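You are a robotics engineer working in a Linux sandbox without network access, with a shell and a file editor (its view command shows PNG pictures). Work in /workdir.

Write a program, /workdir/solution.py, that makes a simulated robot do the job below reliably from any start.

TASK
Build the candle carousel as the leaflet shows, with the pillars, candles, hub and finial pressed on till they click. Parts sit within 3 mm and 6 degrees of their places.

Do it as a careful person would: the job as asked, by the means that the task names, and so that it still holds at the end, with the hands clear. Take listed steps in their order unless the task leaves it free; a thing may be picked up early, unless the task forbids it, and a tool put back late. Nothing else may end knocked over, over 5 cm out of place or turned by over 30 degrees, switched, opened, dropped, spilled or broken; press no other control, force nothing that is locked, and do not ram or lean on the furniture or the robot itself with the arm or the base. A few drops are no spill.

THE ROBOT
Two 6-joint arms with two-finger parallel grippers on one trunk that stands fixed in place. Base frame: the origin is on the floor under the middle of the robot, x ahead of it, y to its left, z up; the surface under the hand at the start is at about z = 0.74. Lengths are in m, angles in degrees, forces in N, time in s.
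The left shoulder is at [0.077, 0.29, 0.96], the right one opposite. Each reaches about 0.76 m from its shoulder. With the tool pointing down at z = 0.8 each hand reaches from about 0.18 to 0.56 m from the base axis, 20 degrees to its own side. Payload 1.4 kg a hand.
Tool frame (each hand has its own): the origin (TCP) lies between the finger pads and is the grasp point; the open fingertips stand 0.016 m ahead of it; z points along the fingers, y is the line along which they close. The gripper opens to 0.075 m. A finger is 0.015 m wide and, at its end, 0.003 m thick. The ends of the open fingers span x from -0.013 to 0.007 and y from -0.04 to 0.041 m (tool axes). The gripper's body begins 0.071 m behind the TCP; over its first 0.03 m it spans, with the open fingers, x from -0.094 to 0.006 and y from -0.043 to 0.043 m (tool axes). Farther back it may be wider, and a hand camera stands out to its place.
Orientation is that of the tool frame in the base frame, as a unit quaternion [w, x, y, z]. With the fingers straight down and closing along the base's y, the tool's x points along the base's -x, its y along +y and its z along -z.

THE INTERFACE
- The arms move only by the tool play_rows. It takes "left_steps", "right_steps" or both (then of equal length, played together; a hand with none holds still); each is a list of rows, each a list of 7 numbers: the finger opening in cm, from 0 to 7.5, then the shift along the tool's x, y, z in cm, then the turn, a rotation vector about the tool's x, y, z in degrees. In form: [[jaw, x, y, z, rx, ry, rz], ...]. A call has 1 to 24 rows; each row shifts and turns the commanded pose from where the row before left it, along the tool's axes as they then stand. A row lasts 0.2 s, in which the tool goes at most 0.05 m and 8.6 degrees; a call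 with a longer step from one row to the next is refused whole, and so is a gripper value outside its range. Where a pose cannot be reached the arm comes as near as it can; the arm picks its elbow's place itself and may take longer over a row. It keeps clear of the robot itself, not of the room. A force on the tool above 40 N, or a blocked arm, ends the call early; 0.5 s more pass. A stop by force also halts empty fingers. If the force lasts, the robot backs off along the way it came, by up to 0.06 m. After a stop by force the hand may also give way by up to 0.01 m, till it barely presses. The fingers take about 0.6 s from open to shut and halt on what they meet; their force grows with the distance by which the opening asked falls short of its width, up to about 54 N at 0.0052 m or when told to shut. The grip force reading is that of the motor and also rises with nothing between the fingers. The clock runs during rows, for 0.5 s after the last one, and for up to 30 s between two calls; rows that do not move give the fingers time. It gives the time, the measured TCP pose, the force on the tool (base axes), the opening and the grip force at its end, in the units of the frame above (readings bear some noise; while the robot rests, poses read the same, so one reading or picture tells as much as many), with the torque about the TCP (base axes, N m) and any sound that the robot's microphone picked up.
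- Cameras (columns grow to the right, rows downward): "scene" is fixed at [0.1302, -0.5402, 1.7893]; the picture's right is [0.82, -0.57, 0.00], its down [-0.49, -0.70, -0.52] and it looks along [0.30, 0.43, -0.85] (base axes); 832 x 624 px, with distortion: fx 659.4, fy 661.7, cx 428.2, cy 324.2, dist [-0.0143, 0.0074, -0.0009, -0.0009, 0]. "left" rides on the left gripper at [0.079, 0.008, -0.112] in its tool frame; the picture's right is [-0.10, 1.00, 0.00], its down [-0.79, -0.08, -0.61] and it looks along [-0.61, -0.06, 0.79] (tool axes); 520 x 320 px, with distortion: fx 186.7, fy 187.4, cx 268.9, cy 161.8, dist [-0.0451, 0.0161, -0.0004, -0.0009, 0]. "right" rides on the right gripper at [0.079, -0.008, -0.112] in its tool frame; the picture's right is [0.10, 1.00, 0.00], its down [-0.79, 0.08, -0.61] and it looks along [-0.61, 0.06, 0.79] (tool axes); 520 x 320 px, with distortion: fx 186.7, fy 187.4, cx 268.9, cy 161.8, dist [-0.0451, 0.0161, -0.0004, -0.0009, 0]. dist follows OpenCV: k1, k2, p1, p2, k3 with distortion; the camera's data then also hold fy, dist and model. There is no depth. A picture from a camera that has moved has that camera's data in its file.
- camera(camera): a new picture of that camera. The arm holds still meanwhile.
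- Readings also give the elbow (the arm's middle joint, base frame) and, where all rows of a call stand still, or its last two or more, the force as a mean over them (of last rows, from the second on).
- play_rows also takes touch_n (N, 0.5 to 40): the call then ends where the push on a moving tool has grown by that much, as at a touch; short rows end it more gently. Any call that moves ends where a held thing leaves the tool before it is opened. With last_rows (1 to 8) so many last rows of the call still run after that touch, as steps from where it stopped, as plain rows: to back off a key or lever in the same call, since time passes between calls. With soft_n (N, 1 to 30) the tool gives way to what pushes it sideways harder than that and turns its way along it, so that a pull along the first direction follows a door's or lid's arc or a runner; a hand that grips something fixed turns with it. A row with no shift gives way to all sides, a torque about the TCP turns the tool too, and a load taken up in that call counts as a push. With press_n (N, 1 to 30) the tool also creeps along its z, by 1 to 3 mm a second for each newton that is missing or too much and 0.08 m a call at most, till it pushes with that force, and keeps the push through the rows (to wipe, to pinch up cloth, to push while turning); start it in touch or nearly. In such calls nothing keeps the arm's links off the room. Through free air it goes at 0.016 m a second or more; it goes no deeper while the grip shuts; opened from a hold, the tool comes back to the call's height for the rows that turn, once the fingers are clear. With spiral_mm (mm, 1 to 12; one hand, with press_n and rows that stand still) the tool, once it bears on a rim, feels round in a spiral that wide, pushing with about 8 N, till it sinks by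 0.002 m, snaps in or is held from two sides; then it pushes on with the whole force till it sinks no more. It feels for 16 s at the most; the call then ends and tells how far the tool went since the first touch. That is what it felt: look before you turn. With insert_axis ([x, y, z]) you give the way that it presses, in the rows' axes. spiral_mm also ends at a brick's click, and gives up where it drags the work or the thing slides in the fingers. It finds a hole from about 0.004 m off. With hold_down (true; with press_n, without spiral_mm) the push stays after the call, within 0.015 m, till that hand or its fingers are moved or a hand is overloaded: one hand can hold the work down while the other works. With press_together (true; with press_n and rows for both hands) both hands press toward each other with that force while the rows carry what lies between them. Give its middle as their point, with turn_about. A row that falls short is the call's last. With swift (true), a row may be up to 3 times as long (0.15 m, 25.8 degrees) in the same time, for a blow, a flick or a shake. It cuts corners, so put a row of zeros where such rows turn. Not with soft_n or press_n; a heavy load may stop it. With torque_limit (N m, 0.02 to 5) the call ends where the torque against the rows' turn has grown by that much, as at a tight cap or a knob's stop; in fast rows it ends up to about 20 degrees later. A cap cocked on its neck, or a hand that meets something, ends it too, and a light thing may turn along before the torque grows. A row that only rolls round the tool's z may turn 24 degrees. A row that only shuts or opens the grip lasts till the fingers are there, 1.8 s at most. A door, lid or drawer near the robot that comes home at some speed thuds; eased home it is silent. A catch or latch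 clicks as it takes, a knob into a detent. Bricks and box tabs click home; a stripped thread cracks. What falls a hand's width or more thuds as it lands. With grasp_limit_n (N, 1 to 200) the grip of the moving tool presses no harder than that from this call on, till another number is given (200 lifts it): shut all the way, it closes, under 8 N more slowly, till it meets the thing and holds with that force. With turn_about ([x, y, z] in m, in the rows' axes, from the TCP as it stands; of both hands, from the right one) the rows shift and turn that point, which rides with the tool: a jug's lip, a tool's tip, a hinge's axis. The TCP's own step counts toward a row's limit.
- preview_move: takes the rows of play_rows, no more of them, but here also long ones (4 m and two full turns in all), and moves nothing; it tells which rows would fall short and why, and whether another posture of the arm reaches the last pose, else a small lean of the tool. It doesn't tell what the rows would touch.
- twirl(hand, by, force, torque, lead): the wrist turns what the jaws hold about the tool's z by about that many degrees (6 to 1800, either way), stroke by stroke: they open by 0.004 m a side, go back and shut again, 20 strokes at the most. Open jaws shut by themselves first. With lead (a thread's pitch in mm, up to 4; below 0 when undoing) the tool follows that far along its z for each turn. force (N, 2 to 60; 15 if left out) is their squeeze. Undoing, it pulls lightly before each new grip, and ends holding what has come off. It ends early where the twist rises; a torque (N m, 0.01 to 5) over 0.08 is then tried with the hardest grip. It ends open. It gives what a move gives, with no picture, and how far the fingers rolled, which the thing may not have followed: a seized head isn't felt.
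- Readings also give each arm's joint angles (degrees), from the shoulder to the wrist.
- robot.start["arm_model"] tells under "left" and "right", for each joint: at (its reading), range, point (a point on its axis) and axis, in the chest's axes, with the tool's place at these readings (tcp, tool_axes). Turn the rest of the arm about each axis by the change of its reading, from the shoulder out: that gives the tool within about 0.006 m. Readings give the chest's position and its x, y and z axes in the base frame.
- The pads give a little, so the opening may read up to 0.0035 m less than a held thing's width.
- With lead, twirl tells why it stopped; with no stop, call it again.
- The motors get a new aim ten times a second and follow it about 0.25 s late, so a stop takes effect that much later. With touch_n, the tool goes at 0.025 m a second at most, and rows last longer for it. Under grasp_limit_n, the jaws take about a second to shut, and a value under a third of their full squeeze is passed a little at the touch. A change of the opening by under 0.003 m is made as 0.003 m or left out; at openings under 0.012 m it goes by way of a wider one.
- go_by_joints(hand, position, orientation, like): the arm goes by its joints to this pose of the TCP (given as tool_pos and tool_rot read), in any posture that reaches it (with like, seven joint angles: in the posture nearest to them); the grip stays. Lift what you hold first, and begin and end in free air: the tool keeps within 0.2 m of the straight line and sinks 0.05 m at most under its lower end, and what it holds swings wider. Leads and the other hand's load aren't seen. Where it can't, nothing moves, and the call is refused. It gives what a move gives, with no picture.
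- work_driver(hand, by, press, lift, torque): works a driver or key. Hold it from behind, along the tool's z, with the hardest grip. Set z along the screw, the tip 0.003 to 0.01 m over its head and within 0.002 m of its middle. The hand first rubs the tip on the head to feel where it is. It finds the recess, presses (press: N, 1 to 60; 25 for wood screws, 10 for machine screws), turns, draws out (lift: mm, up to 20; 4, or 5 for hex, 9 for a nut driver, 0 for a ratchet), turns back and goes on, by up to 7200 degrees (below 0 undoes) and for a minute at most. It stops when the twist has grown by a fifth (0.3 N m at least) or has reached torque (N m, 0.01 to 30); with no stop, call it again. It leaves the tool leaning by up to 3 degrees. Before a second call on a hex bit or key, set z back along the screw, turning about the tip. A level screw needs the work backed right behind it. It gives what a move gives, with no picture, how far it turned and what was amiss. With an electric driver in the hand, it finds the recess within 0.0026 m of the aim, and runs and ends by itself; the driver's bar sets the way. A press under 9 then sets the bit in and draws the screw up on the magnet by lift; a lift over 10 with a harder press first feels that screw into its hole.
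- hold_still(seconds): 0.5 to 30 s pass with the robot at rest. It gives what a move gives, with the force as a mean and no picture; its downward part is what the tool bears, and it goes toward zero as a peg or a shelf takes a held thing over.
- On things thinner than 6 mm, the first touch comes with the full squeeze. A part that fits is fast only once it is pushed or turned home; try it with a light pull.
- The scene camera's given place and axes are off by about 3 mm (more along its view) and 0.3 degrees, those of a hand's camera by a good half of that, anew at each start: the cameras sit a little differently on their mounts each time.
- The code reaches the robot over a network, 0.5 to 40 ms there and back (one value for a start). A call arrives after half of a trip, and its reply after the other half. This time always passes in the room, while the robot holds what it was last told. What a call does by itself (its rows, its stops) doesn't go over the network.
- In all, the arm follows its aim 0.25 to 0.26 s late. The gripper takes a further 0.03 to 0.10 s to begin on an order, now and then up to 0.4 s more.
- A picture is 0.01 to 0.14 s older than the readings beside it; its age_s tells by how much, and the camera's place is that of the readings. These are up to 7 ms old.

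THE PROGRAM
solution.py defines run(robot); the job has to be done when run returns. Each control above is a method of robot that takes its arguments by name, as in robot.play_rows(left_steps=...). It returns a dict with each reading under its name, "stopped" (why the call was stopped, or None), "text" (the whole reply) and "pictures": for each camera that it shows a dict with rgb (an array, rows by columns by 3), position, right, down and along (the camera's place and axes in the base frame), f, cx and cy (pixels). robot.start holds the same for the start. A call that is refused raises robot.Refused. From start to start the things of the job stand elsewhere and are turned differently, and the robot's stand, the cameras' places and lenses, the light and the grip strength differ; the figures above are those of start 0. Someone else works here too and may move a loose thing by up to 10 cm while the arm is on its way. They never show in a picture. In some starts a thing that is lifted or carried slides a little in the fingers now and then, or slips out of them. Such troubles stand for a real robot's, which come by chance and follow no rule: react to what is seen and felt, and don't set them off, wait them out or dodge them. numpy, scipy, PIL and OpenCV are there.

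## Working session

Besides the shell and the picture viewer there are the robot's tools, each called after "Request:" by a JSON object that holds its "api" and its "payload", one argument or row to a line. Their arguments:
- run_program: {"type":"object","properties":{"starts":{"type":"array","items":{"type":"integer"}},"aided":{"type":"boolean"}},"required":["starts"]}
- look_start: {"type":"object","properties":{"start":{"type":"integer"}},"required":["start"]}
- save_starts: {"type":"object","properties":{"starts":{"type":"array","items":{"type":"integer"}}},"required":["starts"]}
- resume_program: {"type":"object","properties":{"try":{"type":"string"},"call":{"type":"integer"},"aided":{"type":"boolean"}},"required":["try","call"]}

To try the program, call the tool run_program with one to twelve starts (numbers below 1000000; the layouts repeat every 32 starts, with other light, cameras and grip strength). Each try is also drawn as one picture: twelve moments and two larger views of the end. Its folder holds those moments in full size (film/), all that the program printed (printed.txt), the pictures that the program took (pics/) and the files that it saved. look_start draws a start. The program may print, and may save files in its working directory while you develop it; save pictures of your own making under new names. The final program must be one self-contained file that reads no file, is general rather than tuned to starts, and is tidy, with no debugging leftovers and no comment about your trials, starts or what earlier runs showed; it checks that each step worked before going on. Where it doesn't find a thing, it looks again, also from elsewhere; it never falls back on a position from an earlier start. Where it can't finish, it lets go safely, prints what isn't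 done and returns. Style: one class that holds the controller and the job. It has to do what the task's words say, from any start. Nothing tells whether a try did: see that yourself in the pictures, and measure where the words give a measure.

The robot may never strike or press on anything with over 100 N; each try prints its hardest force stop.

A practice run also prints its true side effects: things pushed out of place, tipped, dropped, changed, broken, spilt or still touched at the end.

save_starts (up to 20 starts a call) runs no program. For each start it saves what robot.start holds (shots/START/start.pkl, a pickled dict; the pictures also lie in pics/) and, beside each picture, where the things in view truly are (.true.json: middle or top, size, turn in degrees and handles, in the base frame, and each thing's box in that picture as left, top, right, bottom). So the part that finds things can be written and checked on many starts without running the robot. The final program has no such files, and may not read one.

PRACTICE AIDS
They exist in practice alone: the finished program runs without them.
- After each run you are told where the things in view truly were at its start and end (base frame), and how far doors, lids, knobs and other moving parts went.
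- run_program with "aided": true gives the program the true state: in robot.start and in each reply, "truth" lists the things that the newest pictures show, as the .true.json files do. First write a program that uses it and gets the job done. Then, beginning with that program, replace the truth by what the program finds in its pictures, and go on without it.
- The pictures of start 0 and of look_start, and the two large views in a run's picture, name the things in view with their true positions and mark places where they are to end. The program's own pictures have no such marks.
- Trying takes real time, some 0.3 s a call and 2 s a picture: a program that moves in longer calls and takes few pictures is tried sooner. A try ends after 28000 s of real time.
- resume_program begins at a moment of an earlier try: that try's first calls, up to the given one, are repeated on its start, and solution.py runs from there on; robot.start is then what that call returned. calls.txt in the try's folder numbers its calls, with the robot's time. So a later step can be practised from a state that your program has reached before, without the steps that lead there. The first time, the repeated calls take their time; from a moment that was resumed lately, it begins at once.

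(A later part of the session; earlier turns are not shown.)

```bash
cd /workdir; cat src/g_find.py
```

```text
    # ------------------------------------------------------------ finding things

    def note(self, *a): pass

    def measure_table(self, view):
        """Widen the table's known bounds to where the picture shows its top."""
        grid = np.stack(np.meshgrid(np.arange(0.1, 1.1, 0.005), np.arange(-0.8, 0.95, 0.005), TABLE_Z, indexing="ij"), -1)[:, :, 0]
        pixels = project(view, grid)
        green = (sample(SHARES[colour_codes(view), TABLE], pixels) > 0.95) & in_picture(view, pixels)
        inner = grid[green & (green.sum(0) > 20) & (green.sum(1) > 20)[:, None]][:, :2]
        self.table = np.array([np.vstack([self.table[:1], inner]).min(0), np.vstack([self.table[1:], inner]).max(0)])
        return view

    def perches(self, kind):
        """Whether things of this kind may lie on top of others."""
        return kind in PERCHING or kind in self.fallen

    def suppose(self, thing, T, holder=None):
        """Take a loose thing to be about there: in a holder, on the bare table, or perched on something."""
        if holder is not None:
            if holder.shape is None:
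                return self.assume(thing, T, holder, 2.5 * IN_HAND, apply(inv(T), holder.T[:3, 3]))
            return self.assume(thing, T, holder, spread(0.5, 2, 0.3, 5), TIPS.get(thing.kind, np.zeros(3)))
        if self.perches(thing.kind) and self.gaps(thing, T).min() < 6 * MM:
            return self.assume(thing, T, None, spread(6, 8, 5))
        self.assume(thing, T, None, spread(6, 0, 0, 8) if thing.kind in FLAT and tilt_of(T) < DEG else spread(6, 1.5, 0.5, 8))

    def gaps(self, thing, T):
        """How far points of a thing in this pose are from the other things."""
        points = apply(T, surface(thing.kind)[0])
        return np.min([np.ones(len(points))] + [
            distance(other.shape, apply(inv(other.T), points)) for other in self.things if other is not thing
            and np.linalg.norm(other.T[:3, 3] - T[:3, 3]) < 2 * (other.shape.radius + thing.shape.radius)], 0)

    def topples(self, thing, T):
        """Whether nothing would keep a thing in this pose."""
        points = apply(T, surface(thing.kind)[0])
        borne = points[(points[:, 2] < TABLE_Z + 8 * MM) | (self.gaps(thing, T) < 8 * MM)] - apply(T, thing.shape.centre)
        return not len(borne) or (borne @ about(Z, ALL_ROUND)[:, 0].T).max(0).min() < -10 * MM

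    def sight(self, canvas, T, holder, size):
        """Fit the probe to the picture from this pose on, and tell how well a patch of that size bears it out."""
        probe = self.probe
        self.suppose(probe, T, holder)
        share, count = agreement(self.fit([canvas.view], [probe], [probe], (4, 3, 2, 1.5))[0])
        (gain,), (seen,), (area,), hits = *colour_fit(canvas, probe.kind, probe.T[None]), share * count
        self.tried.append((probe.kind, share, count, gain / area, gain/max(seen,size,1), area, holder is not None, probe.T))
        middle = apply(probe.T, probe.shape.centre)[:2]
        if (middle < self.table[0] - 20 * MM).any() or middle[1] > self.table[1, 1] + 20 * MM:
            return Sighting()
        if count < 12 or gain < (0.05 * seen if holder else max(0.25 * seen, 0.2 * area)):
            return Sighting()
        share += 0.6 * max(gain / max(area, size) - 0.45, 0)
        if holder is None:
            share *= (1 - 2 * (self.gaps(probe, probe.T) < -2.5 * MM).mean()) * (1 - 0.3 * self.topples(probe, probe.T))
        return Sighting(max(share, 0) ** 2 * gain, share, probe.T, holder, size, hits)

    def best_sighting(self, canvas, poses, holder, size):
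        """The best that can be made of some guessed poses."""
        kind, best, tried = self.probe.kind, Sighting(), []
        gains, seen, areas = colour_fit(canvas, kind, np.array(poses))
        for k in np.argsort(-gains):
            if best.share > 1.05 and kind not in self.fallen or len(tried) >= 10 or gains[k] < max((0.05 if holder else 0.2) * areas[k], 0.7 * gains.max()):
                break
            if not any(alike(kind, poses[k], other) for other in tried):
                best = max(best, self.sight(canvas, poses[k], holder, size))
                tried += [poses[k], self.probe.T]
        turns = TURNS.get(kind, ()) if best.share > 0.3 else ()
        return max([best] + [self.sight(canvas, best.T @ spin(turn * DEG), holder, size) for turn in turns])

    def sightings(self, canvas, kind):
        """Things of one kind that a picture shows, in holders and lying about, as long as more turn up."""
        self.probe.kind, self.probe.shape, fresh = kind, SHAPES[kind], True
        sockets = [([holder.T @ at], holder, 0) for name, at in SOCKETS.get(kind, []) for holder in self.things
                   if holder.kind == name]
        sockets += [([seat.T], seat.host, 0) for seat in self.vacant(kind) if seat in self.served]
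        rests = RESTS[kind] + FALLS.get(kind, []) * (kind in self.fallen)
        while fresh:
            fresh, patches = False, ((guesses(canvas, kind, rests, self.perches(kind), blob, self.rng), None, len(blob))
                                     for blob in blobs(canvas, kind))
            for batches in (sockets, patches):
                least = 0.7 if kind in PERCHING else 0.6
                for sighting in sorted((self.best_sighting(canvas, *batch) for batch in batches), key=lambda s: -s.share):
                    if sighting.share > least and self.sight(canvas, sighting.T, sighting.holder, sighting.size).share > least:
                        fresh = batches is patches
                        paint(canvas, [self.probe])
                        yield sighting

    def check_built(self, view):
        """Notice when a picture shows that the rotor has spun or that a built-in part has left its seat."""
        built = [thing for thing in self.built() if thing.parent is thing.seat.host]
        if not built or not shows(view, self.first("base"), 0.4):
            return
        rotor, hub = self.first("turntable"), self.first("hub")
        for kinds in (POKES, ("tree",) if hub.seat else ()):
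            marks, before = [thing for thing in built if thing.kind in kinds], rotor.anchor
            share, count = agreement(view.cache["found"], *marks) if marks else (1, 0)
            if count > 15 and share < 0.35:
                self.jostle(rotor)
                self.find_spin(view, rotor, math.pi, 0.3 * count + 5, None if kinds is POKES else marks)
                if kinds is not POKES:
                    hub.anchor = inv(rotor.anchor) @ before @ hub.anchor
                self.align(view)
        for thing in built:
            share, count = agreement(view.cache["found"], thing)
            caged = thing.kind in ("tree", "pillar") and self.first("yoke").seat
            if count > 25 and share < 0.2 and len(self.riders(thing)) == 1 and not caged:
                others = [other for other in self.things if other is not thing] + self.robot_parts
                (gain,), _, (area,) = colour_fit(make_canvas(view, others, self.table), thing.kind, thing.T[None])
                self.note("GONE?", thing.kind, "%.2f/%d %.2f" % (share, count, gain / area), thing.T[:3, 3] / MM)
                if gain < -0.3 * area:
                    self.lose(thing)

    def resettle(self, view, thing, sighting):
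        """Take a thing, with what is built onto it, to be where it has been sighted."""
        if not alike(thing.kind, sighting.T, thing.T):
            self.restless.add(thing)
        self.suppose(thing, nearest_turn(sighting.T, thing.T, SYMMETRY.get(thing.kind)), sighting.holder)
        self.homes.add((thing.kind, round(thing.anchor[0, 3], 2)))
        self.learn(*self.fit([view], [thing], [thing], (2, 1.5))[1])
        for part in self.built() if thing.kind == "base" else ():
            self.pin(part, part.seat)
        for printed in self.loose() if thing.kind == "leaflet" else ():
            behind, beside, _ = apply(inv(thing.T), printed.T[:3, 3])
            if behind > 0.02 and abs(beside) < 0.23:
                self.things.remove(printed)

    def review(self, view, suspect=None):
        """Search a picture for what is missing, and for loose things that are suspect or do not show where they should."""
        self.check_built(view)
        shares = {o.thing: agreement([o]) for o in view.cache.get("found", ())}
        doubted = {thing: share for thing, (share, count) in shares.items()
                   if thing in self.loose() and count >= 12 and (share < 0.6 or thing is suspect)}
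        if not doubted and len(self.things) == len(self.kit):
            return
        self.things = [thing for thing in self.things if thing not in doubted]
        canvas = make_canvas(view, self.things + self.robot_parts, self.table)
        for kind in KIT:
            unsure = []
            for thing in (thing for thing in doubted if thing.kind == kind):
                (gain,), (seen,), (area,) = colour_fit(canvas, kind, thing.T[None])
                self.note("DOUBT", kind, "%.2f/%d" % shares[thing], "%.2f %.2f" % (gain / area, seen / area), thing.T[:3, 3] / MM)
                if seen < 0.3 * area and gain > -0.15 * area:
                    self.things.append(thing)
                    paint(canvas, [thing])
                elif gain > -0.15 * area:
                    unsure.append(thing)
            missing = [thing for thing in self.kit if thing.kind == kind and thing not in self.things + unsure]
            sightings = self.sightings(canvas, kind)
            while missing + unsure and (sighting := next(sightings, None)):
                middle = apply(sighting.T, SHAPES[kind].centre)
                near = [one for one in unsure if np.linalg.norm(apply(one.T, one.shape.centre) - middle) < 30 * MM]
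                for thing in (near or missing or sorted(unsure, key=doubted.get) * bool(sighting.share > 0.9))[:1]:
                    self.note("SIGHT", kind, "%.2f" % sighting.share, "was %.2f" % doubted[thing] if thing in doubted else "new", sighting.T[:3, 3] / MM, bool(sighting.holder), gap(thing.T, sighting.T)[:3] / MM if thing in doubted else "")
                    if thing in missing or sighting.share > doubted[thing] + 0.3 or not alike(kind, sighting.T, thing.T):
                        self.resettle(view, thing, sighting)
                    thing.seat = next((seat for seat in self.vacant(kind) if seat.host is sighting.holder
                                       and np.linalg.norm(gap(seat.T, thing.T)[:3]) < seat.depth - 3 * MM), None)
                    self.things.append(thing)
                    (missing if thing in missing else unsure).remove(thing)
            self.things += unsure
            paint(canvas, unsure)

    def creeping(self):
        """Bring the estimate up to date with the fixed camera. Returns the vanes that keep moving by themselves."""
        self.review(self.look())
        if any(thing.kind == "vane" for thing in self.restless):
            self.restless.clear()
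            self.read(self.robot.hold_still(seconds=6))
            self.review(self.look())
        vanes, self.restless = [part for part in self.loose() if part.kind == "vane" and part in self.restless], set()
        return vanes

    def loose(self):
        """The known things that are neither built in nor held."""
        return [thing for thing in self.things if thing.seat is None and all(thing is not arm.load for arm in self.arms)]

    def vantage(self, arm, point, distance, floor=0.0, along=Z):
        """A clear pose, with the hand above some height, from which the arm's camera sees a point, best along a line."""
        count, camera = 1500, arm.camera.local
        tools = pose(np.zeros(3), hand_axes(self.rng.uniform(-math.pi, math.pi, count), self.rng.uniform(-0.4, 1.1, count)))
        aims = tools[:, :3, :3] @ camera[:3, :3] @ unit(np.array([0, -0.35, 1]))
        lengths = distance * self.rng.uniform(0.8, 1.5, count)
        tools[:, :3, 3] = point - lengths[:, None] * aims - tools[:, :3, :3] @ camera[:3, 3]
        q, slack = joints_for(arm, tools)
        costs = 5 * lengths - 2 * np.abs(aims @ along) + 0.5 * np.abs(q - arm.joints) @ LEVERS
        balls, solids = hand_balls(max(arm.jaw, arm.opening)), self.solids()
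        screens = [(thing.shape, thing.T) for thing in self.things + self.robot_parts
                   if thing.parent is not arm.hand]
        for k in np.argsort(costs):
            if (slack[k] > 8 * DEG and apply(tools[k], balls[:, :3])[:, 2].min() > floor
                    and self.room(arm, q[k:k + 1], balls, solids)[0] > 25 * MM
                    and cast(screens, point - lengths[k] * aims[k], aims[k:k + 1])[0][0] > 0.8 * lengths[k]):
                return tools[k]
        raise Trouble(f"the {arm.name} camera cannot see there")

    def survey(self):
        """Find the kit with the fixed camera, then with the hands' cameras, which also sets the arms right."""
        self.review(self.measure_table(self.picture()))
        for arm in self.arms:
            self.park(arm)
        self.review(self.measure_table(self.look()))
        for arm in self.arms:
            for x, y in SURVEY:
                self.travel(arm, self.vantage(arm, np.array([self.table[0, 0] + x, -SIDE[arm.name] * y, TABLE_Z]), 0.36, 0.97))
                self.review(self.look(arm))
            self.park(arm)
        for kind in KIT:
            if kind in ("leaflet", "base") or kind in SEATS:
                self.search(kind, 6 if kind != "base" else 20)

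    def search(self, kind, views):
        """Look for the missing things of a kind near where they were last, and from elsewhere."""
        for count in range(views):
            missing = [thing for thing in self.kit if thing.kind == kind and thing not in self.things]
            if not missing:
                return
            point = np.r_[self.rng.uniform(self.table[0] + 0.05, np.minimum(self.table[1], 0.8) - 0.08), TABLE_Z]
            if missing[0].T[2, 3] > 0 and count % 3 != 2 and count < 9:
                point[:2] = missing[0].T[:2, 3] + self.rng.normal(0, 0.015 * count, 2)
            arm = self.arms[int(point[1] < self.rng.uniform(-0.1, 0.15))]
            self.note("SEARCH", kind, point / MM, arm.name)
            try:
                self.engage(arm, WIDE)
                self.travel(arm, self.vantage(arm, point, 0.25, 0.86 if kind in PERCHING else 0.97))
                self.review(self.look(arm))
            except Trouble:
                self.review(self.look())
        self.setbacks += views // 5
```

```bash
cd /workdir; cat src/i_job.py
```

```text
    # ------------------------------------------------------------ handling

    def engage(self, arm, jaw):
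        """Get the other arm out of the way and choose this one's opening."""
        self.park(self.other(arm))
        arm.jaw = jaw

    def close_in(self, move, jaw):
        """Bring the open jaws close to a part and look at it, following it if it has moved."""
        arm, part = move.arm, move.part
        self.engage(arm, jaw)
        for _ in range(2):
            expected = part.T
            self.travel(arm, backed(expected @ move.hold))
            view = self.look(arm)
            self.review(view, part if part.kind in self.fallen else None)
            self.note("confirm", part.kind, "%.2f/%d" % agreement(view.cache["found"], part), part in self.things, gap(expected, part.T)[:3] / MM, gap(expected, part.T)[3:] / DEG)
            if part not in self.things or np.isinf(self.rate(arm, part.T @ move.hold, jaw, self.solids(part), ease=1)):
                raise Trouble(f"the {part.kind} lies otherwise than expected")
            if alike(part.kind, expected, part.T):
                break

    def lose(self, part):
        """Forget where a part is, so that it is looked for anew, lying in any way."""
        self.assume(part, part.T, None, FIRM)
        self.things = [thing for thing in self.things if thing is not part]
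        self.fallen.add(part.kind)
        part.seat = None

    def grasp(self, move):
        """Shut the jaws on a part, if it lies as the move expects: gently at first, and hard once it is off its support."""
        arm, part, grip, jaw = move.arm, move.part, move.grip, move.grip.opening or JAWS[move.part.kind]
        self.attempt = part.T @ move.hold
        self.close_in(move, jaw)
        self.glide(arm, part.T @ move.hold, 0.008)
        view = self.look(arm)
        self.note("near", "%.2f/%d" % agreement(view.cache["found"], part))
        self.settle(arm, part.T @ move.hold, 1 * MM, 1.2 * MM)
        if np.linalg.norm(gap(arm.hand.T, part.T @ move.hold)[:3]) > 4 * MM:
            self.note("kept", gap(arm.hand.T, part.T @ move.hold)[:3] / MM, arm.force)
            self.glide(arm, backed(arm.hand.T))
            raise Trouble(f"something keeps the jaws from the {part.kind}")
        point = apply(move.hold @ inv(grip.hold), grip.point)
        held = inv(arm.hand.T) @ part.T @ grip.hold @ inv((grip.becomes or grip).hold)
        if grip.becomes or grip.askew:
            self.set_jaw(arm, 0, grasp_limit_n=GENTLE)
            self.note("gentle", round(arm.opening / MM, 1))
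            self.play(arm, [raised(arm.command, 8 * MM)], firm=True)
        self.set_jaw(arm, 0, grasp_limit_n=200)
        self.note("shut", round(arm.opening / MM, 1), round((grip.width or 0) / MM, 1), gap(part.T @ move.hold, arm.hand.T)[:3] / MM)
        if arm.opening < EMPTY or grip.width and abs(arm.opening + PAD_GIVE - grip.width) > (3.5 + 1.5 * grip.askew) * MM:
            self.let_go(arm, jaw)
            if not part.seat:
                self.lose(part)
            raise Trouble(f"the jaws missed the {part.kind}")
        axis = long_axis(part.kind, held)
        R = swing(unit(Y - axis * axis[1]), Y) @ held[:3, :3]
        if part.kind == "vane" and arm.opening < SQUARE:
            face = R[:, np.abs(R[1]).argmax()]
            R = swing(face * np.sign(face[1]), Y) @ R
        doubt = IN_HAND * (1 + grip.askew) + (part.kind == "yoke") * np.r_[0, 0, 0, 3 * DEG * np.abs(R[:, 2])]
        doubt += spread(1, 6) * (grip.width is None)
        self.assume(part, arm.hand.T @ pose(apply(held, point) * (1, 0, 1) - R @ point, R), arm.hand, doubt, point)
        arm.load = part

    def let_go(self, arm, jaw):
        arm.load = None
        self.set_jaw(arm, jaw)
        self.glide(arm, backed(arm.hand.T))

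    def check_load(self, arm, view):
        """Find what the hand holds anew if a picture shows that it has slid. Tells whether it has stayed put."""
        part, before, doubt = arm.load, arm.load.local, self.doubt(arm.load)
        self.check_built(self.align(view))
        self.note("load", "%.2f/%d" % agreement(view.cache["found"], part))
        if not shows(view, part, 0.5):
            slides = self.rng.normal(size=(4000, 6)) * np.maximum(SLIDE, 2 * doubt) * self.rng.uniform(0.2, 1, (4000, 1))
            hits, best = math.prod(agreement(view.cache["found"], part)), None
            self.things.remove(part)
            canvas = make_canvas(view, self.things + self.robot_parts, self.table)
            self.probe.kind, self.probe.shape = part.kind, part.shape
            sightings = [self.sight(canvas, part.T @ spin(turn * DEG), arm.hand, 0)
                         for turn in ((0, -8, 8, -16, 16) if part.kind == "yoke" else (0,))]
            sightings.append(self.best_sighting(canvas, arm.hand.T @ nudged(pose(), slides) @ before, arm.hand, 0))
            self.things.append(part)
            self.note("SLID?", "%.0f" % hits, *["%.2f/%.0f" % (one.share, one.hits) for one in sightings])
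            for sighting in sightings:
                if sighting.share > 0.4 and sighting.hits > (1.25 * hits + 4) * (1 if sighting.share > 0.6 else 1.6):
                    hits, best = sighting.hits, nearest_turn(sighting.T, part.T, SYMMETRY.get(part.kind))
            if best is not None:
                self.assume(part, best, arm.hand, IN_HAND, apply(inv(best), arm.hand.T[:3, 3]))
                self.align(view)
                self.note("SLID", gap(before, part.local)[:3] / MM, gap(before, part.local)[3:] / DEG)
        change = gap(before, part.local)
        return np.linalg.norm(change[:3]) < 4 * MM and np.linalg.norm(change[3:]) < 5 * DEG

    def carrying(self, arm, T, near):
        """The tool's pose, close to `near`, that gives the load pose T or one that is as good."""
        return nearest_turn(T, near @ arm.load.local, KEYED.get(arm.load.kind)) @ inv(arm.load.local)

    def bear(self, arm, tool, force):
        """The command that presses the load down with this force while the tool is at that pose."""
        return straining(arm, tool, apply(tool, arm.load.local[:3, 3]), force)

    def descend(self, arm, tool, depth):
        """Lower the load in small steps to so far past the pose of its first touch. Returns how deep it got.

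        Above the mouth the steps centre the load; below it they bear down a notch harder whenever it sticks.
        """
        tip, notch = apply(arm.load.local, TIPS.get(arm.load.kind, np.zeros(3))), 3.5 * MM / softness(arm, arm.joints)
        lag, centring, sinking, force, height = gap(arm.hand.anchor, arm.command)[:3], np.zeros(3), 0.0, 0.0, np.inf
        most, trace = 1.3 if tool[2, 3] > TABLE_Z + YOKE_TOP + 30 * MM else 2.7, []
        for count in range(28):
            miss = apply(arm.hand.T, tip) - apply(tool, tip)
            sank, height, aside = height - miss[2], miss[2], miss * (1, 1, 0)
            stuck, astray = sank < 0.6 * MM, aside - within(aside, 1.2 * MM)
            trace.append("%.1f,%.1f,%.1f/%.1f" % (*(miss / MM), force))
            if height < -depth or stuck and (force > most or height < min(2 * MM - depth, -SUNK)):
                break
            if height > 3.5 * MM and count > 13:
                self.note("way", *trace)
                raise Trouble(f"something is in the way of the {arm.load.kind}")
            step = 3.5 * MM if 3 * MM - depth < height < -4 * MM or height > 9 * MM else 2 * MM
            if height > 2.5 * MM:
                waiting = np.linalg.norm(aside) > 1.2 * MM and height < 6 * MM and count < 10
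                centring = within(centring - 0.7 * aside, 10 * MM)
                sinking = min(sinking + (stuck and not waiting) * 1.5 * MM, 9 * MM)
                step = 0 if waiting else step - min(np.linalg.norm(aside) / 2, 1 * MM)
            else:
                centring = within(centring - 0.6 * astray, 10 * MM)
                force = force + notch if stuck else force / 2 if sank > 1.2 * MM else force
            goal = pose(lag + centring - sinking * Z) @ self.bear(arm, raised(tool, height - step), force)
            if not self.play(arm, line(arm.command, goal, 0.008)):
                raise Trouble(f"the {arm.name} arm falls short")
        self.note("down", len(trace), *[t for t in trace if float(t.split(",")[2].split("/")[0]) < 3.5])
        return -height

    def enter(self, arm, mouth, near, depth, dabs):
        """Bring the load to the pose at which it first touches, and dab about there till it sinks in."""
        expected, host = mouth.T, mouth.host
        for count, aim in enumerate(SEARCH[:dabs]):
            self.glide(arm, self.carrying(arm, raised(mouth.T, 13 * MM), near), 0.006)
            if count % 3 == 1:
                self.review(self.look())
            view = self.picture(arm)
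            if count and host in self.rotor() and arm.load.kind in POKES:
                self.find_spin(view, self.first("turntable"), math.pi / len(SYMMETRY[host.kind]), 5)
            self.check_load(arm, view)
            if not self.stays(mouth, expected, 12 * MM):
                raise Trouble(f"the place for the {arm.load.kind} has moved")
            tool = pose(aim) @ self.carrying(arm, mouth.T, near)
            if self.descend(arm, tool, depth) > SUNK:
                return
            self.pull(arm, raised(tool, 16 * MM))
            self.jostle(host)
            self.loosen(arm.load, IN_HAND / 2)
        raise Trouble(f"the {arm.load.kind} would not go in")

    def stays(self, place, T, tolerance):
        """Whether a place is still about there."""
        return (place.host is None or place.host in self.things) and np.linalg.norm(gap(place.T, T)[:3]) < tolerance

    def pull(self, arm, tool):
        """Raise the load to this pose of the tool against friction."""
        for force in (0.7, 1.5, 3):
            self.play(arm, line(arm.command, self.bear(arm, tool, -force), 0.015))
            if arm.hand.T[2, 3] > tool[2, 3] - 1.5 * MM:
                break

    def jostle(self, thing):
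        """Allow for what a touch does to the thing and to those that bear it."""
        while thing is not None:
            self.loosen(thing, PLAY.get(thing.kind, FIRM) if thing.play is None else thing.play)
            thing = thing.parent

    def push_home(self, arm, place, near, forces):
        """Press the load straight down onto its seat with these forces. Tells whether it has clicked."""
        offset = arm.load.T[:3, 3] - place.T[:3, 3]
        point = place.T[:3, 3] + within(offset * (1, 1, 0), 1 * MM) + offset * Z
        upright = self.carrying(arm, pose(point, place.T[:3, :3]), near)
        self.note("home", offset / MM, gap(upright, arm.hand.T)[3:] / DEG, "soft %.1f" % (softness(arm, arm.joints) / MM))
        clicked = self.press(arm, upright, point, forces)
        self.jostle(place.host)
        return clicked and place.clicks

    def press(self, arm, tool, point, forces):
        """Bear down at a point with one force after the other, till a click is heard. Tells whether it is."""
        snaps = self.snaps
        for force in np.minimum(forces, min(28, MOST_LEAD / softness(arm, arm.joints))):
            up, down = (np.linspace(1, force, min(most, round(force / step) + 2))[1:] for most, step in ((14, 1.5), (9, 2.5)))
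            self.play(arm, list(straining(arm, tool, point, np.r_[up, force, force, down[-2::-1], 0.5 if force < 6 else -0.7])), firm=True)
            self.note("push", round(force, 1), gap(tool, arm.hand.T)[:3] / MM, self.snaps - snaps)
            if self.snaps > snaps:
                return True
        return False

    def pin(self, part, place):
        """Take a part to stand on the axis of its place; its height stays to be measured."""
        seen = inv(place.T) @ part.T
        play = PLAY.get(part.kind, FIRM) if part.play is None else part.play
        self.assume(part, raised(nearest_turn(place.T, part.T, KEYED.get(part.kind)), seen[2, 3]), place.host,
                    np.maximum(play, spread(0, 0, 1.5, 2)), TIPS.get(part.kind, np.zeros(3)))

    def release(self, arm, place, clicked):
        """Let go of the load, and count it as built in if it has clicked or is seen to stand in a seat."""
        part, seating = arm.load, place in self.seats[arm.load.kind]
        if place.host is None:
            self.suppose(part, nearest_turn(place.T, part.T, KEYED.get(part.kind)))
            self.restless.add(part)
        else:
            self.pin(part, place)
        if place in self.seats["yoke"]:
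            self.first("turntable").play = GUIDED
            self.pin(self.first("turntable"), self.seats["turntable"][0])
        self.let_go(arm, arm.opening + JAW_PLAY)
        view = self.picture(arm)
        if place.host is not None and place.height(part) > PROUD:
            self.note("high", round(place.height(part) / MM, 1))
            self.pick(view, part, pose(np.outer(np.linspace(-place.height(part), 0, 5), Z)) @ part.anchor)
        if place in self.seats["turntable"] + self.seats["hub"]:
            self.find_spin(view, part, math.pi / len(SYMMETRY[part.kind]))
        self.align(view)
        self.note("RELEASED", part.kind, "%.2f/%d" % agreement(view.cache["found"], part), (inv(place.T) @ part.T)[:3, 3] / MM, "tilt %.1f" % (tilt_of(inv(place.T) @ part.T) / DEG))
        highest = place.depth - 3 * MM if self.pressings.get(part, 0) < 2 else 3 * MM
        part.seat = place if seating and (clicked or shows(view, part, 0.3) and place.height(part) < highest) else None
        if seating:
            self.served.add(place)
        if part.seat and part not in self.pressings:
            sure = clicked and place.height(part) < 1.6 * MM
            self.pressings[part], self.setbacks = TRUST[part.kind] if sure and place.clicks else 0, 0
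        if not part.seat and not shows(view, part, 0.3):
            self.lose(part)
        self.review(view)

    def deliver(self, arm, wish=None):
        """Put the load at the place wished for, or else wherever it can be gripped anew."""
        for _ in range(4):
            place, near = self.destination(arm, wish)
            self.attempt = near
            mouths = [Place(place.host, raised(place.at, place.depth))]
            if place in self.seats["yoke"]:
                rod = self.first("turntable")
                mouths.insert(0, Place(rod, inv(rod.T) @ pose(apply(rod.T, ROD_TOP), place.T[:3, :3])))
            expected = mouths[0].T
            self.travel(arm, self.carrying(arm, raised(expected, 25 * MM), near))
            self.loosen(arm.load, IN_HAND)
            steady = self.check_load(arm, self.picture(arm))
            self.review(self.look())
            if steady and self.stays(mouths[0], expected, 8 * MM):
                break
        clicked = False
        if place.host is None:
            self.glide(arm, self.carrying(arm, raised(place.T, 4 * MM), near), 0.006)
            self.play(arm, line(arm.command, self.bear(arm, self.carrying(arm, place.T, near), 1), 0.003))
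        else:
            for mouth in mouths:
                self.enter(arm, mouth, near, place.depth - 2.7 * MM, 12 if place in self.seats[arm.load.kind] else 6)
            clicked = self.push_home(arm, place, near, place.forces)
        self.release(arm, place, clicked)

    def lift(self, arm, sure):
        """Raise the load off the table. Unless the jaws' gap has made sure what it is, a picture has to."""
        part, start = arm.load, arm.hand.T
        self.glide(arm, raised(start, HOVER if sure else HOVER / 2), 0.008)
        view = self.picture(arm)
        self.check_load(arm, view)
        if not sure and not shows(view, part, 0.35):
            self.glide(arm, raised(start, -6 * MM), 0.005)
            self.let_go(arm, arm.opening + JAW_PLAY)
            self.lose(part)
            raise Trouble(f"the jaws do not seem to hold the {part.kind}")

    def draw_out(self, arm, holder):
        """Rock the load up out of its hole, and see that it has not wedged there and taken the holder along."""
        part, start, beat = arm.load, arm.hand.T, np.arange(1, 25)
        upright = pose(part.T[:3, 3], swing(part.T[:3, 2], Z) @ part.T[:3, :3])
        for rock in (1.2 * DEG, 2.5 * DEG, 4 * DEG):
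            rocking = rock * np.c_[np.cos(beat), np.sin(beat)] * np.minimum(np.minimum(beat, 24 - beat) / 3, 1)[:, None]
            tools = nudged(upright, np.c_[np.outer(beat * 0.8 * MM, Z), rocking, 0 * beat]) @ inv(part.local)
            self.play(arm, [self.bear(arm, tool, -1) for tool in tools])
            self.pull(arm, raised(tools[-1], 12 * MM))
            self.jostle(holder)
            view = self.look(arm)
            share, count = agreement(view.cache["found"], *self.riders(holder))
            self.note("DRAWN", holder.kind, "%.2f/%d" % (share, count), gap(start, arm.hand.T)[:3] / MM, gap(tools[-1], arm.hand.T)[3:] / DEG)
            if share > 0.4 or count < 25:
                return
            self.glide(arm, start, 0.005)
        self.suppose(part, part.T, holder)
        self.let_go(arm, JAWS[part.kind])
        raise Trouble(f"the {part.kind} sticks in the {holder.kind}")

    def carry(self, move):
        """Take a part to the place that a move names."""
        self.note("MOVE", move.part.kind, move.arm.name, "cost %.1f" % move.cost, "from", move.part.T[:3, 3] / MM, "to", move.place.host.kind if move.place.host else "table", move.place.T[:3, 3] / MM, "grip", move.grip.point / MM, move.grip.hold[:3, 2].round(2), "askew" * move.grip.askew, "turns" * bool(move.grip.becomes), move.grip.opening or "", move.grip.hold[:3, 1].round(2))
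        arm, holder = move.arm, move.part.parent
        self.pressings.pop(move.part, None)
        self.grasp(move)
        arm.wish = move.place
        if holder is None:
            self.lift(arm, move.grip.width is not None)
        else:
            self.draw_out(arm, holder)
            self.glide(arm, raised(arm.hand.T, HOVER / 2), 0.008)
        self.deliver(arm, move.place)

    def turn_rotor(self, kind, turn):
        """Push one of the rotor's trees or vanes along with a fingertip."""
        move, rotor = self.plan_poke(kind, turn), self.first("turntable")
        self.note("POKE", kind, round(turn / DEG), "cost %.1f" % move.cost)
        if move.arm is None:
            raise Trouble("the rotor cannot be turned")
        arm, (lead, touch) = move.arm, np.copysign(POKES[kind][2:], turn)
        offset, self.attempt = move.hold[:3, 3] - self.poke_point(move.part, -lead), move.hold
        self.engage(arm, 0)
        self.travel(arm, raised(move.hold, HOVER))
        self.look(arm)
        angles = np.r_[np.linspace(-lead, turn - touch, math.ceil(abs(turn + lead) / (5 * DEG))), turn - 0.8 * lead]
        tools = pose(offset + [self.poke_point(move.part, angle) for angle in angles], move.hold[:3, :3])
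        self.glide(arm, tools[0], 0.008)
        self.settle(arm, tools[0], 2 * MM, 2 * MM)
        self.play(arm, list(reading_for(arm, tools)))
        self.glide(arm, raised(arm.hand.T, HOVER))
        rotor.anchor = rotor.anchor @ spin(turn)
        view = self.picture(arm)
        self.find_spin(view, rotor, 21 * DEG)
        self.align(view)

    # ------------------------------------------------------------ the job

    def built(self):
        return [thing for thing in self.things if thing.seat]

    def unclicked(self):
        """How many more of the built-in parts have to be heard to click."""
        return sum(part.seat.clicks for part in self.built()) - self.snaps + self.pops

    def amiss(self):
        """The built-in part that is likeliest not to be home, if one is heard or seen not to be."""
        if self.unclicked() > 0:
            parts = [part for part in self.built() if part.seat.clicks]
        else:
            self.pressings.update({part: TRUST[part.kind] for part in self.built() if part.seat.clicks})
            parts = [part for part in self.built()
                     if not part.seat.clicks and part.seat.height(part) > PROUD and self.pressings.get(part, 0) < 2]
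        return min(parts, key=lambda part: self.pressings.get(part, 0)) if parts and self.patience else None

    def press_again(self, part):
        """Press once more on a built-in part."""
        self.note("REPRESS", part.kind, part.T[:3, 3] / MM, self.snaps, self.pops, self.unclicked(), round(part.seat.height(part) / MM, 1))
        self.pressings[part], self.patience = self.pressings.get(part, 0) + 1, self.patience - 1
        if part.kind == "pillar" and self.first("yoke").seat:
            return self.press_through_yoke(part)
        seat, start = part.seat, self.station(part, replace(part.seat, at=part.local))
        move = self.cheapest(part, start, [start], [0])
        if move.arm:
            self.grasp(move)
            self.push_home(move.arm, seat, move.arm.hand.T, seat.forces[1:] if seat.clicks else [seat.force + 2])
            self.release(move.arm, seat, seat.clicks)

    def press_through_yoke(self, pillar):
        """Press a pillar home with a fingertip on the yoke's arm above it."""
        base = self.first("base")
        point = apply(base.T, pillar.seat.at[:3, 3] * (0.92, 0.92, 0) + YOKE_TOP * Z)
        move = Move()
        for turn in sorted(wrap(ALL_ROUND), key=abs) if len(self.vacant("vane")) < 6 else [0]:
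            pokes = 1.5 * math.ceil(abs(turn) / POKE - 0.01)
            if move.cost > pokes + 2.5:
                option = self.stroke([(point + 4 * MM * Z, self.solids(turn=turn))], 3 * MM)
                move = min(move, replace(option, cost=option.cost + pokes, turn=turn))
        self.note("THROUGH", "%.1f" % move.cost, round(move.turn / DEG), move.arm and (move.arm.name, move.hold[:3, 2].round(2), move.hold[:3, 1].round(2)))
        if move.cost == np.inf:
            raise Trouble("no finger gets at the yoke")
        if move.turn:
            self.pressings[pillar] -= 0.7
            return self.turn_rotor("vane", np.clip(move.turn, -POKE, POKE))
        self.attempt = move.hold
        self.engage(move.arm, 0)
        self.travel(move.arm, backed(move.hold))
        self.look(move.arm)
        move.hold[:3, 3] += apply(base.T, pillar.seat.at[:3, 3] * (0.92, 0.92, 0) + YOKE_TOP * Z) - point
        self.glide(move.arm, raised(move.hold, 1 * MM), 0.008)
        self.settle(move.arm, move.hold, 1.5 * MM, 2 * MM)
        self.press(move.arm, raised(move.arm.hand.T, -3 * MM), point, pillar.seat.force + np.array([2, 7]))
        self.glide(move.arm, backed(raised(move.hold, 4 * MM)), 0.008)
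        self.jostle(self.first("yoke"))

    def advance(self, kind):
        """Do the next thing toward seating a part of this kind."""
        parts = [thing for thing in self.loose() if thing.kind == kind]
        if self.first("base") not in self.things:
            return self.search("base", 10)
        if not parts:
            return self.search(kind, 10)
        move = kind in ("turntable", "pillar", "yoke") and self.clearing(kind == "yoke") or self.choose(parts)
        if move.part is None:
            part = parts[self.rng.integers(len(parts))]
            move = self.plan_pinch(part, self.solids(part))
        if move.part is None:
            self.lose(part)
            self.search(kind, 1)
            raise Trouble(f"the hands cannot get at the {kind}")
        if move.turn:
            self.turn_rotor(POKED[kind], np.clip(move.turn, -POKE, POKE))
        else:
            self.carry(move)

    def inspect(self):
        """Look the carousel over from both sides."""
        middle = apply(self.first("base").T, 0.14 * Z)
        for part in self.built():
            self.loosen(part, spread(0, 0, 0.7, 0))
        for arm in self.arms:
            self.engage(arm, WIDE)
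            self.travel(arm, self.vantage(arm, middle, 0.3, 0.88, unit((middle - arm.foot) * (1, 1, 0))))
            self.review(self.look(arm))
        self.note("INSPECT", *["%s %.1f" % (part.kind[:3], part.seat.height(part) / MM) for part in self.built()])

    def empty_hands(self):
        """Set down whatever a setback has left in a hand."""
        for arm in self.arms:
            if arm.load and arm.opening < EMPTY:
                self.lose(arm.load)
                arm.load = None
            elif arm.load and arm.load.seat:
                self.release(arm, arm.load.seat, True)
            elif arm.load:
                wish, arm.wish = arm.wish, None
                self.glide(arm, raised(arm.hand.T, HOVER), 0.008, firm=True)
                self.check_load(arm, self.picture(arm))
                self.deliver(arm, wish)

    def next_kind(self):
        return next((kind for kind in SEATS if self.vacant(kind)), None)

    def build(self):
        """Take one step after the other, each after a new look, till a last look finds all in place."""
        self.survey()
        self.setbacks, inspected = 0, False
        for _ in range(200):
            self.note("STEP", self.next_kind())
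            try:
                self.empty_hands()
                calming = min([Move()] + [self.plan_pinch(vane, self.solids(vane)) for vane in self.creeping()])
                part, kind = self.amiss(), self.next_kind()
                if calming.part:
                    self.carry(calming)
                elif part or kind:
                    inspected = False
                    self.press_again(part) if part else self.advance(kind)
                elif inspected:
                    return
                else:
                    inspected = True
                    self.inspect()
            except Trouble as trouble:
                self.note("TROUBLE", trouble)
                self.setbacks += 1
                self.failures.append(self.attempt)
                print("Setback:", trouble)
            if self.setbacks > 10:
                return

    def run(self):
        for step in (self.build, self.empty_hands, self.empty_hands, *(functools.partial(self.park, arm) for arm in self.arms)):
            try:
                step()
            except Trouble as trouble:
                print("Setback:", trouble)
        left = [f"{len(self.vacant(kind))} x {kind} not built in" for kind in SEATS if self.vacant(kind)]
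        left += [f"{self.unclicked()} not heard to click"] * (self.unclicked() > 0)
        print("Not done: " + ", ".join(left) if left else "All parts are built in.")
```

```bash
cd /workdir; cat src/h_plan.py
```

```text
    # ------------------------------------------------------------ choosing grips and places

    def rate(self, arm, tools, jaw, solids, place=None, own=(), ease=0, rise=HOVER):
        """The cost of each tool pose (for a part at some place), come to from above or behind; infinite if impossible.

        Setbacks narrow the margins, and so does `ease`, for a pose that was rated before and has only changed a little.
        """
        ease += min(self.setbacks, 4) / 6
        least_slack, least_room = max(2 - 2 * ease, -0.5) * DEG, (0.5 - 1.5 * ease) * MM
        rise, fussiness = (rise, 0) if place is None else (self.rise(place), (place.depth > 0) + place.clicks)
        costs, flat = np.full(tools.shape[:-2], np.inf), tools.reshape(-1, 4, 4)
        lowest = (flat[:, 2, :3] @ HAND_BALLS[:, :3].T + flat[:, 2, 3:] - HAND_BALLS[:, 3]).min(1)
        chosen = np.flatnonzero((lowest > TABLE_Z) & (joints_for(arm, flat)[1] > -4 * DEG))
        if len(chosen):
            both = np.stack([flat[chosen], backed(flat[chosen]), raised(flat[chosen], rise)])
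            slack = joints_for(arm, reading_for(arm, both))[1].min(0)
            chosen, both, slack = chosen[slack > least_slack], both[:, slack > least_slack], slack[slack > least_slack]
        if len(chosen):
            q, balls = joints_for(arm, both)[0], hand_balls(jaw)
            centres, radii = body_balls(arm, q[0], balls)
            room, roofed = clearance(centres, radii, solids + list(own), 0.5), np.zeros(len(chosen))
            for postures in q[1:]:
                clear = room > least_room
                room[clear] = np.minimum(room[clear], clearance(*body_balls(arm, postures[clear], balls), solids, 0.5))
            for shutting in (jaw - JAW_PLAY / 2, jaw - JAW_PLAY) if jaw >= JAW_PLAY else ():
                clear = room > least_room
                room[clear] = np.minimum(room[clear], clearance(*body_balls(arm, q[0, clear], finger_pair(shutting)), solids, 0.5))
            for back in (10 * MM, 22 * MM):
                clear = room > least_room
                withdrawn = centres[clear] - back * both[0, clear, None, :3, 2]
                room[clear] = np.minimum(room[clear], clearance(withdrawn, radii, solids + list(own), 0.5))
            roofed[room > least_room] = clearance(centres[room > least_room] + 0.11 * Z, radii, solids) < 0
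            wrist = np.abs(q[0, :, 4] - math.pi / 2) / (70 * DEG)
            cost = 2 * np.exp(-slack / (6 * DEG)) + 3 * np.exp(-room / (3 * MM)) + 2 * wrist ** 4 + 2 * roofed
            cost += fussiness * np.maximum(softness(arm, q[0]) / MM - 6, 0) / 3.5
            for failure in self.failures:
                apart = (both[0] - failure)[:, :3]
                cost += 3 * ((np.linalg.norm(apart[..., 3], axis=1) < 15 * MM) & (np.linalg.norm(apart, axis=(1, 2)) < 0.35))
            costs.reshape(-1)[chosen] = np.where(room > least_room, cost, np.inf)
        return costs

    def rise(self, place):
        """From how far above a part comes down to a place."""
        return HOVER + place.depth + ROD_OVER_PEGS * (place in self.seats["yoke"])

    def station(self, part, place, penalty=0.0, turn=0.0, wanted=None, solids=None):
        """Rate the wanted grips (by arm) on a part at a place, with the rotor turned so far."""
        holds = np.array([grip.hold for grip in GRIPS[part.kind]])
        wanted = np.ones((len(self.arms), len(holds)), bool) if wanted is None else wanted
        wanted = wanted & [place.host is None or not grip.askew for grip in GRIPS[part.kind]]
        T, solids = self.turning(turn) @ place.T, solids or self.solids(part, turn)
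        tools = (T @ spin(KEYED.get(part.kind, ALL_ROUND)))[:, None] @ holds
        costs = np.full((len(self.arms), *tools.shape[:2]), np.inf)
        for arm, cost, chosen in zip(self.arms, costs, wanted):
            cost[:, chosen] = self.rate(arm, tools[:, chosen], JAWS[part.kind], solids, place, [(part.shape, T)])
        return Station(place, turn, penalty, costs.min(1), tools[costs.argmin(1), np.arange(len(holds))])

    def grip_cost(self, part, T, solids):
        """The cost of the best grip on a part in this pose among these solids."""
        return (self.station(part, Place(None, T), solids=solids).costs + grip_table(part.kind)[0]).min()

    def spot(self, part):
        """The place at which a part is now."""
        return Place(part.parent, part.local)

    def vacant(self, kind):
        return [seat for seat in self.seats.get(kind, []) if all(thing.seat is not seat for thing in self.things)]

    def goals(self, kind):
        """The seats that may be filled next, with penalties and the turns of the rotor that come first."""
        seats = self.vacant(kind)
        if not any(thing.kind == POKED.get(kind) for thing in self.rotor()):
            furthest = max(seat.T[0, 3] for seat in seats)
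            return [(seat, 30 * (furthest - seat.T[0, 3]) * (kind not in POKED), 0.0) for seat in seats]
        goals = []
        for yaw in ALL_ROUND if kind != "finial" else ALL_ROUND[:4] - 15 * DEG:
            turn, seat = min(((wrap(yaw - yaw_of(seat.at)), seat) for seat in seats), key=lambda pair: abs(pair[0]))
            pokes = math.ceil(abs(turn) / POKE - 0.01)
            goals.append((seat, 1.2 * pokes, turn * (pokes > 0)))
        return goals

    def stops(self, part, count):
        """Places, with penalties, where a part can be set down to be gripped anew."""
        sockets = [Place(holder, at, SOCKET_DEPTHS[part.kind]) for name, at in SOCKETS.get(part.kind, [])
                   for holder in self.things if holder.kind == name
                   if part.kind != "pillar" or (part.kind, round(at[0, 3], 2)) in self.homes]
        stops = [(place, REGRIP + (7 if part.kind == "vane" else 1)) for place in sockets
                 if self.gaps(part, raised(place.T, place.depth + 5 * MM)).min() > 2 * MM]
        rng, edge = np.random.default_rng(0), self.table[0, 0]
        for x, y, yaw in rng.uniform((edge + 0.03, -0.45, -math.pi), (0.62, 0.55, math.pi), (12 * count, 3)):
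            *angles, penalty = STANDS[part.kind][rng.integers(len(STANDS[part.kind]))]
            T = pose((x, y, 0), about(Z, yaw)) @ resting(part.kind, *angles)
            if (len(stops) < count and apply(T, part.shape.edge_points)[:, 0].min() > edge + 0.02
                    and self.gaps(part, T).min() > 20 * MM):
                stops.append((Place(None, T), REGRIP + penalty))
        return stops

    def drops(self, load, count):
        """Places close above the table, with penalties, where a load can be let go however it sits in the hand."""
        balls, places = hand_balls(JAWS[load.kind]), []
        for x, y, *angles in self.rng.uniform((self.table[0, 0] + 0.1, -0.4, -2, -0.3), (0.58, 0.5, 2, 1.1), (count, 4)):
            tool = pose((x, y, 0), hand_axes(*angles))
            underside = apply(tool @ load.local, load.shape.edge_points)[:, 2].min()
            lowest = min(underside, (apply(tool, balls[:, :3])[:, 2] - balls[:, 3]).min() - 3 * MM)
            T = raised(tool @ load.local, TABLE_Z - lowest)
            if self.gaps(load, T).min() > 30 * MM:
                places.append((Place(None, T), 200 * (underside - lowest)))
        return places

    def cheapest(self, part, start, stations, remaining):
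        """The best move of a part to one of the stations, given what remains to be done from each."""
        best, (extra, after) = Move(), grip_table(part.kind)
        for station, rest in zip(stations, remaining):
            costs = start.costs + extra + station.costs[:, after] + rest
            a, k = np.unravel_index(costs.argmin(), costs.shape)
            best = min(best, Move(costs[a, k], part, self.arms[a], GRIPS[part.kind][k], inv(part.T) @ start.tools[a, k],
                                  station.place, station.turn))
        return best

    def plan(self, part, count):
        """The first move of the cheapest way to seat a part, by way of at most two of so many stops."""
        start, (extra, after) = self.station(part, self.spot(part)), grip_table(part.kind)
        if np.isinf(start.costs).all():
            return Move()
        wanted = np.array([np.isin(np.arange(len(after)), after if count else after[np.isfinite(costs)])
                           for costs in start.costs])
        goals = [self.station(part, *goal, wanted) for goal in self.goals(part.kind)]
        stops, onward = [self.station(part, *stop) for stop in self.stops(part, count)] if count else [], []
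        seating = np.min([goal.costs[:, after] + goal.penalty for goal in goals], 0)
        for _ in range(2):
            onward = [(stop.costs + extra + seating).min() + stop.penalty for stop in stops]
            seating = np.min([seating] + [stop.costs[:, after] + cost for stop, cost in zip(stops, onward)], 0)
        return self.cheapest(part, start, goals + stops, [goal.penalty for goal in goals] + onward)

    def choose(self, parts):
        """The next move for one of some like parts; stops are only thought of when the direct ways are poor.

        Vanes in the tray come first, as they are gripped in a way that needs room over the hub.
        """
        move = Move()
        for count, enough in ((0, 2.5), (40, 6.5), (200, 12)):
            for k, part in enumerate(sorted(parts, key=lambda part: part.parent is None)):
                if move.cost > enough * (2 if count and k else 1):
                    plan = self.plan(part, count)
                    plan.cost -= 3 * (part.kind == "vane" and part.parent is not None and not count)
                    move = min(move, plan)
        return move

    def destination(self, arm, wish):
        """The place, and the tool's pose there, for the load as it is held: the one wished for, its like or a stop."""
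        part, solids = arm.load, self.solids(arm.load)
        spins = spin(KEYED.get(part.kind, np.arange(72) * 5 * DEG)) @ inv(part.local)
        square = part.kind != "vane" or abs(part.local[1, 1]) > math.cos(10 * DEG)
        likes = self.vacant(part.kind) if wish in self.seats[part.kind] else [wish] * (wish is not None)
        for places in (lambda: [(like, 3 * (like is not wish)) for like in likes], lambda: self.stops(part, 40),
                       lambda: self.stops(part, 200), lambda: self.drops(part, 200)):
            best = Move()
            for place, penalty in places():
                if square or place.host is None:
                    costs = self.rate(arm, place.T @ spins, arm.opening + JAW_PLAY, solids, place, ease=1) + penalty
                    best = min(best, Move(costs.min(), hold=place.T @ spins[costs.argmin()], place=place))
            if best.cost < np.inf:
                return best.place, best.hold
        raise Trouble(f"there is no place for the {part.kind}")

    def clearing(self, last_chance):
        """A move that takes a part away from where the finished carousel would keep the hands from it."""
        base = self.first("base")
        fixtures = [(TRUNK, pose())] + [(thing.shape, thing.T) for thing in self.things if thing.kind not in SEATS]
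        later = fixtures + [(OUTLINE, base.T)]
        for part in self.loose():
            if (part.kind in ("vane", "finial") and np.linalg.norm(part.T[:3, 3] - base.T[:3, 3]) < 0.3
                    and self.grip_cost(part, part.T, later) >= self.grip_cost(part, part.T, fixtures) + 2):
                stops = [self.station(part, *stop, solids=self.solids(part) + later) for stop in self.stops(part, 60)]
                move = self.cheapest(part, self.station(part, self.spot(part)), stops,
                                     [stop.penalty + (stop.costs + grip_table(part.kind)[0]).min() for stop in stops])
                if not move.part and (last_chance or part.kind == "vane"):
                    move = self.plan_pinch(part, later)
                if move.part:
                    return move
        return None

    def stroke(self, waypoints, rise=HOVER):
        """The cost, arm and tool pose with which a shut gripper's tip best follows these (point, solids) pairs."""
        options = []
        for arm in self.arms:
            costs, tools = 1 + TOUCHES[:, 2, 2], [pose(point) @ TOUCHES for point, _ in waypoints]
            for poses, (_, solids) in zip(tools, waypoints):
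                able = np.isfinite(costs)
                costs[able] += self.rate(arm, poses[able], 0, solids, rise=rise) / len(waypoints)
            options.append(Move(costs.min(), arm=arm, hold=tools[0][costs.argmin()]))
        return min(options)

    def poke_point(self, thing, angle):
        """Where the fingertip is at this angle from a built-in tree or vane."""
        (radius, height, _, _), seat = POKES[thing.kind], thing.seat
        return apply(seat.host.T, polar(radius, math.atan2(seat.at[1, 3], seat.at[0, 3]) + angle, height))

    def plan_poke(self, kind, turn):
        """The best way to turn the rotor so far by pushing one of its trees or vanes along."""
        lead, best = math.copysign(POKES[kind][2], turn), Move()
        for thing in self.rotor():
            if thing.kind == kind:
                best = min(best, replace(self.stroke([(self.poke_point(thing, angle - lead), self.solids(turn=angle))
                                                      for angle in np.linspace(0, turn + 0.3 * lead, 4)]), part=thing))
        return best

    def pinches(self, part):
        """The best few ways to set open jaws astride a part on the table, with nothing else between them."""
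        solids, handles, moves = self.solids(part), np.array(HANDLES[part.kind]), []
        points = handles[:, :3] * MM
        for leaning in [np.zeros(3), *self.rng.normal(0, 4 * DEG, (8, 3))]:
            tools = pose(apply(part.T, points), rot(leaning))[:, None, None] @ PINCHES
            awry = handles[:, 3, None, None] * (tools[..., :3, 1] @ long_axis(part.kind, part.T)) ** 2 + [[0], [2]]
            for arm in self.arms:
                costs = self.rate(arm, tools, JAW_PLAY, solids) / 2 + awry + tools[..., 2, 1] ** 2
                able = np.argsort(costs, None)[:min(np.isfinite(costs).sum(), 1500)]
                for jaw in (WIDE, 0.045, 0.026):
                    totals = costs.flat[able] + 15 * (WIDE - jaw) + self.rate(
                        arm, tools.reshape(-1, 4, 4)[able], jaw, solids, own=[(part.shape, part.T)]) / 2
                    for k in np.argsort(totals)[:min(np.isfinite(totals).sum(), 4)]:
                        index = np.unravel_index(able[k], costs.shape)
                        grip = pinch(part, tools[index], points[index[0]], jaw)
                        moves.append(Move(totals[k], part, arm, grip, grip.hold))
            if moves and min(moves).cost < 5:
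                break
        return sorted(moves)[:12]

    def plan_pinch(self, part, bystanders):
        """The best way to take a part, however the jaws get it, to where it can be gripped among the bystanders."""
        moves, best = self.pinches(part) if part.parent is None else [], Move()
        stops = [stop for stop in self.stops(part, 60) if stop[0].host is None] if moves else []
        onward = np.array([penalty + self.grip_cost(part, place.T, bystanders) for place, penalty in stops])
        for move in moves if stops else ():
            poses = np.array([place.T for place, _ in stops])[:, None] @ spin(KEYED.get(part.kind, ALL_ROUND))
            costs = onward + self.rate(move.arm, poses @ move.grip.becomes.hold, JAWS[part.kind], self.solids(part), ease=1).min(1)
            best = min(best, replace(move, cost=move.cost + costs.min(), place=stops[costs.argmin()][0]))
        return best
```

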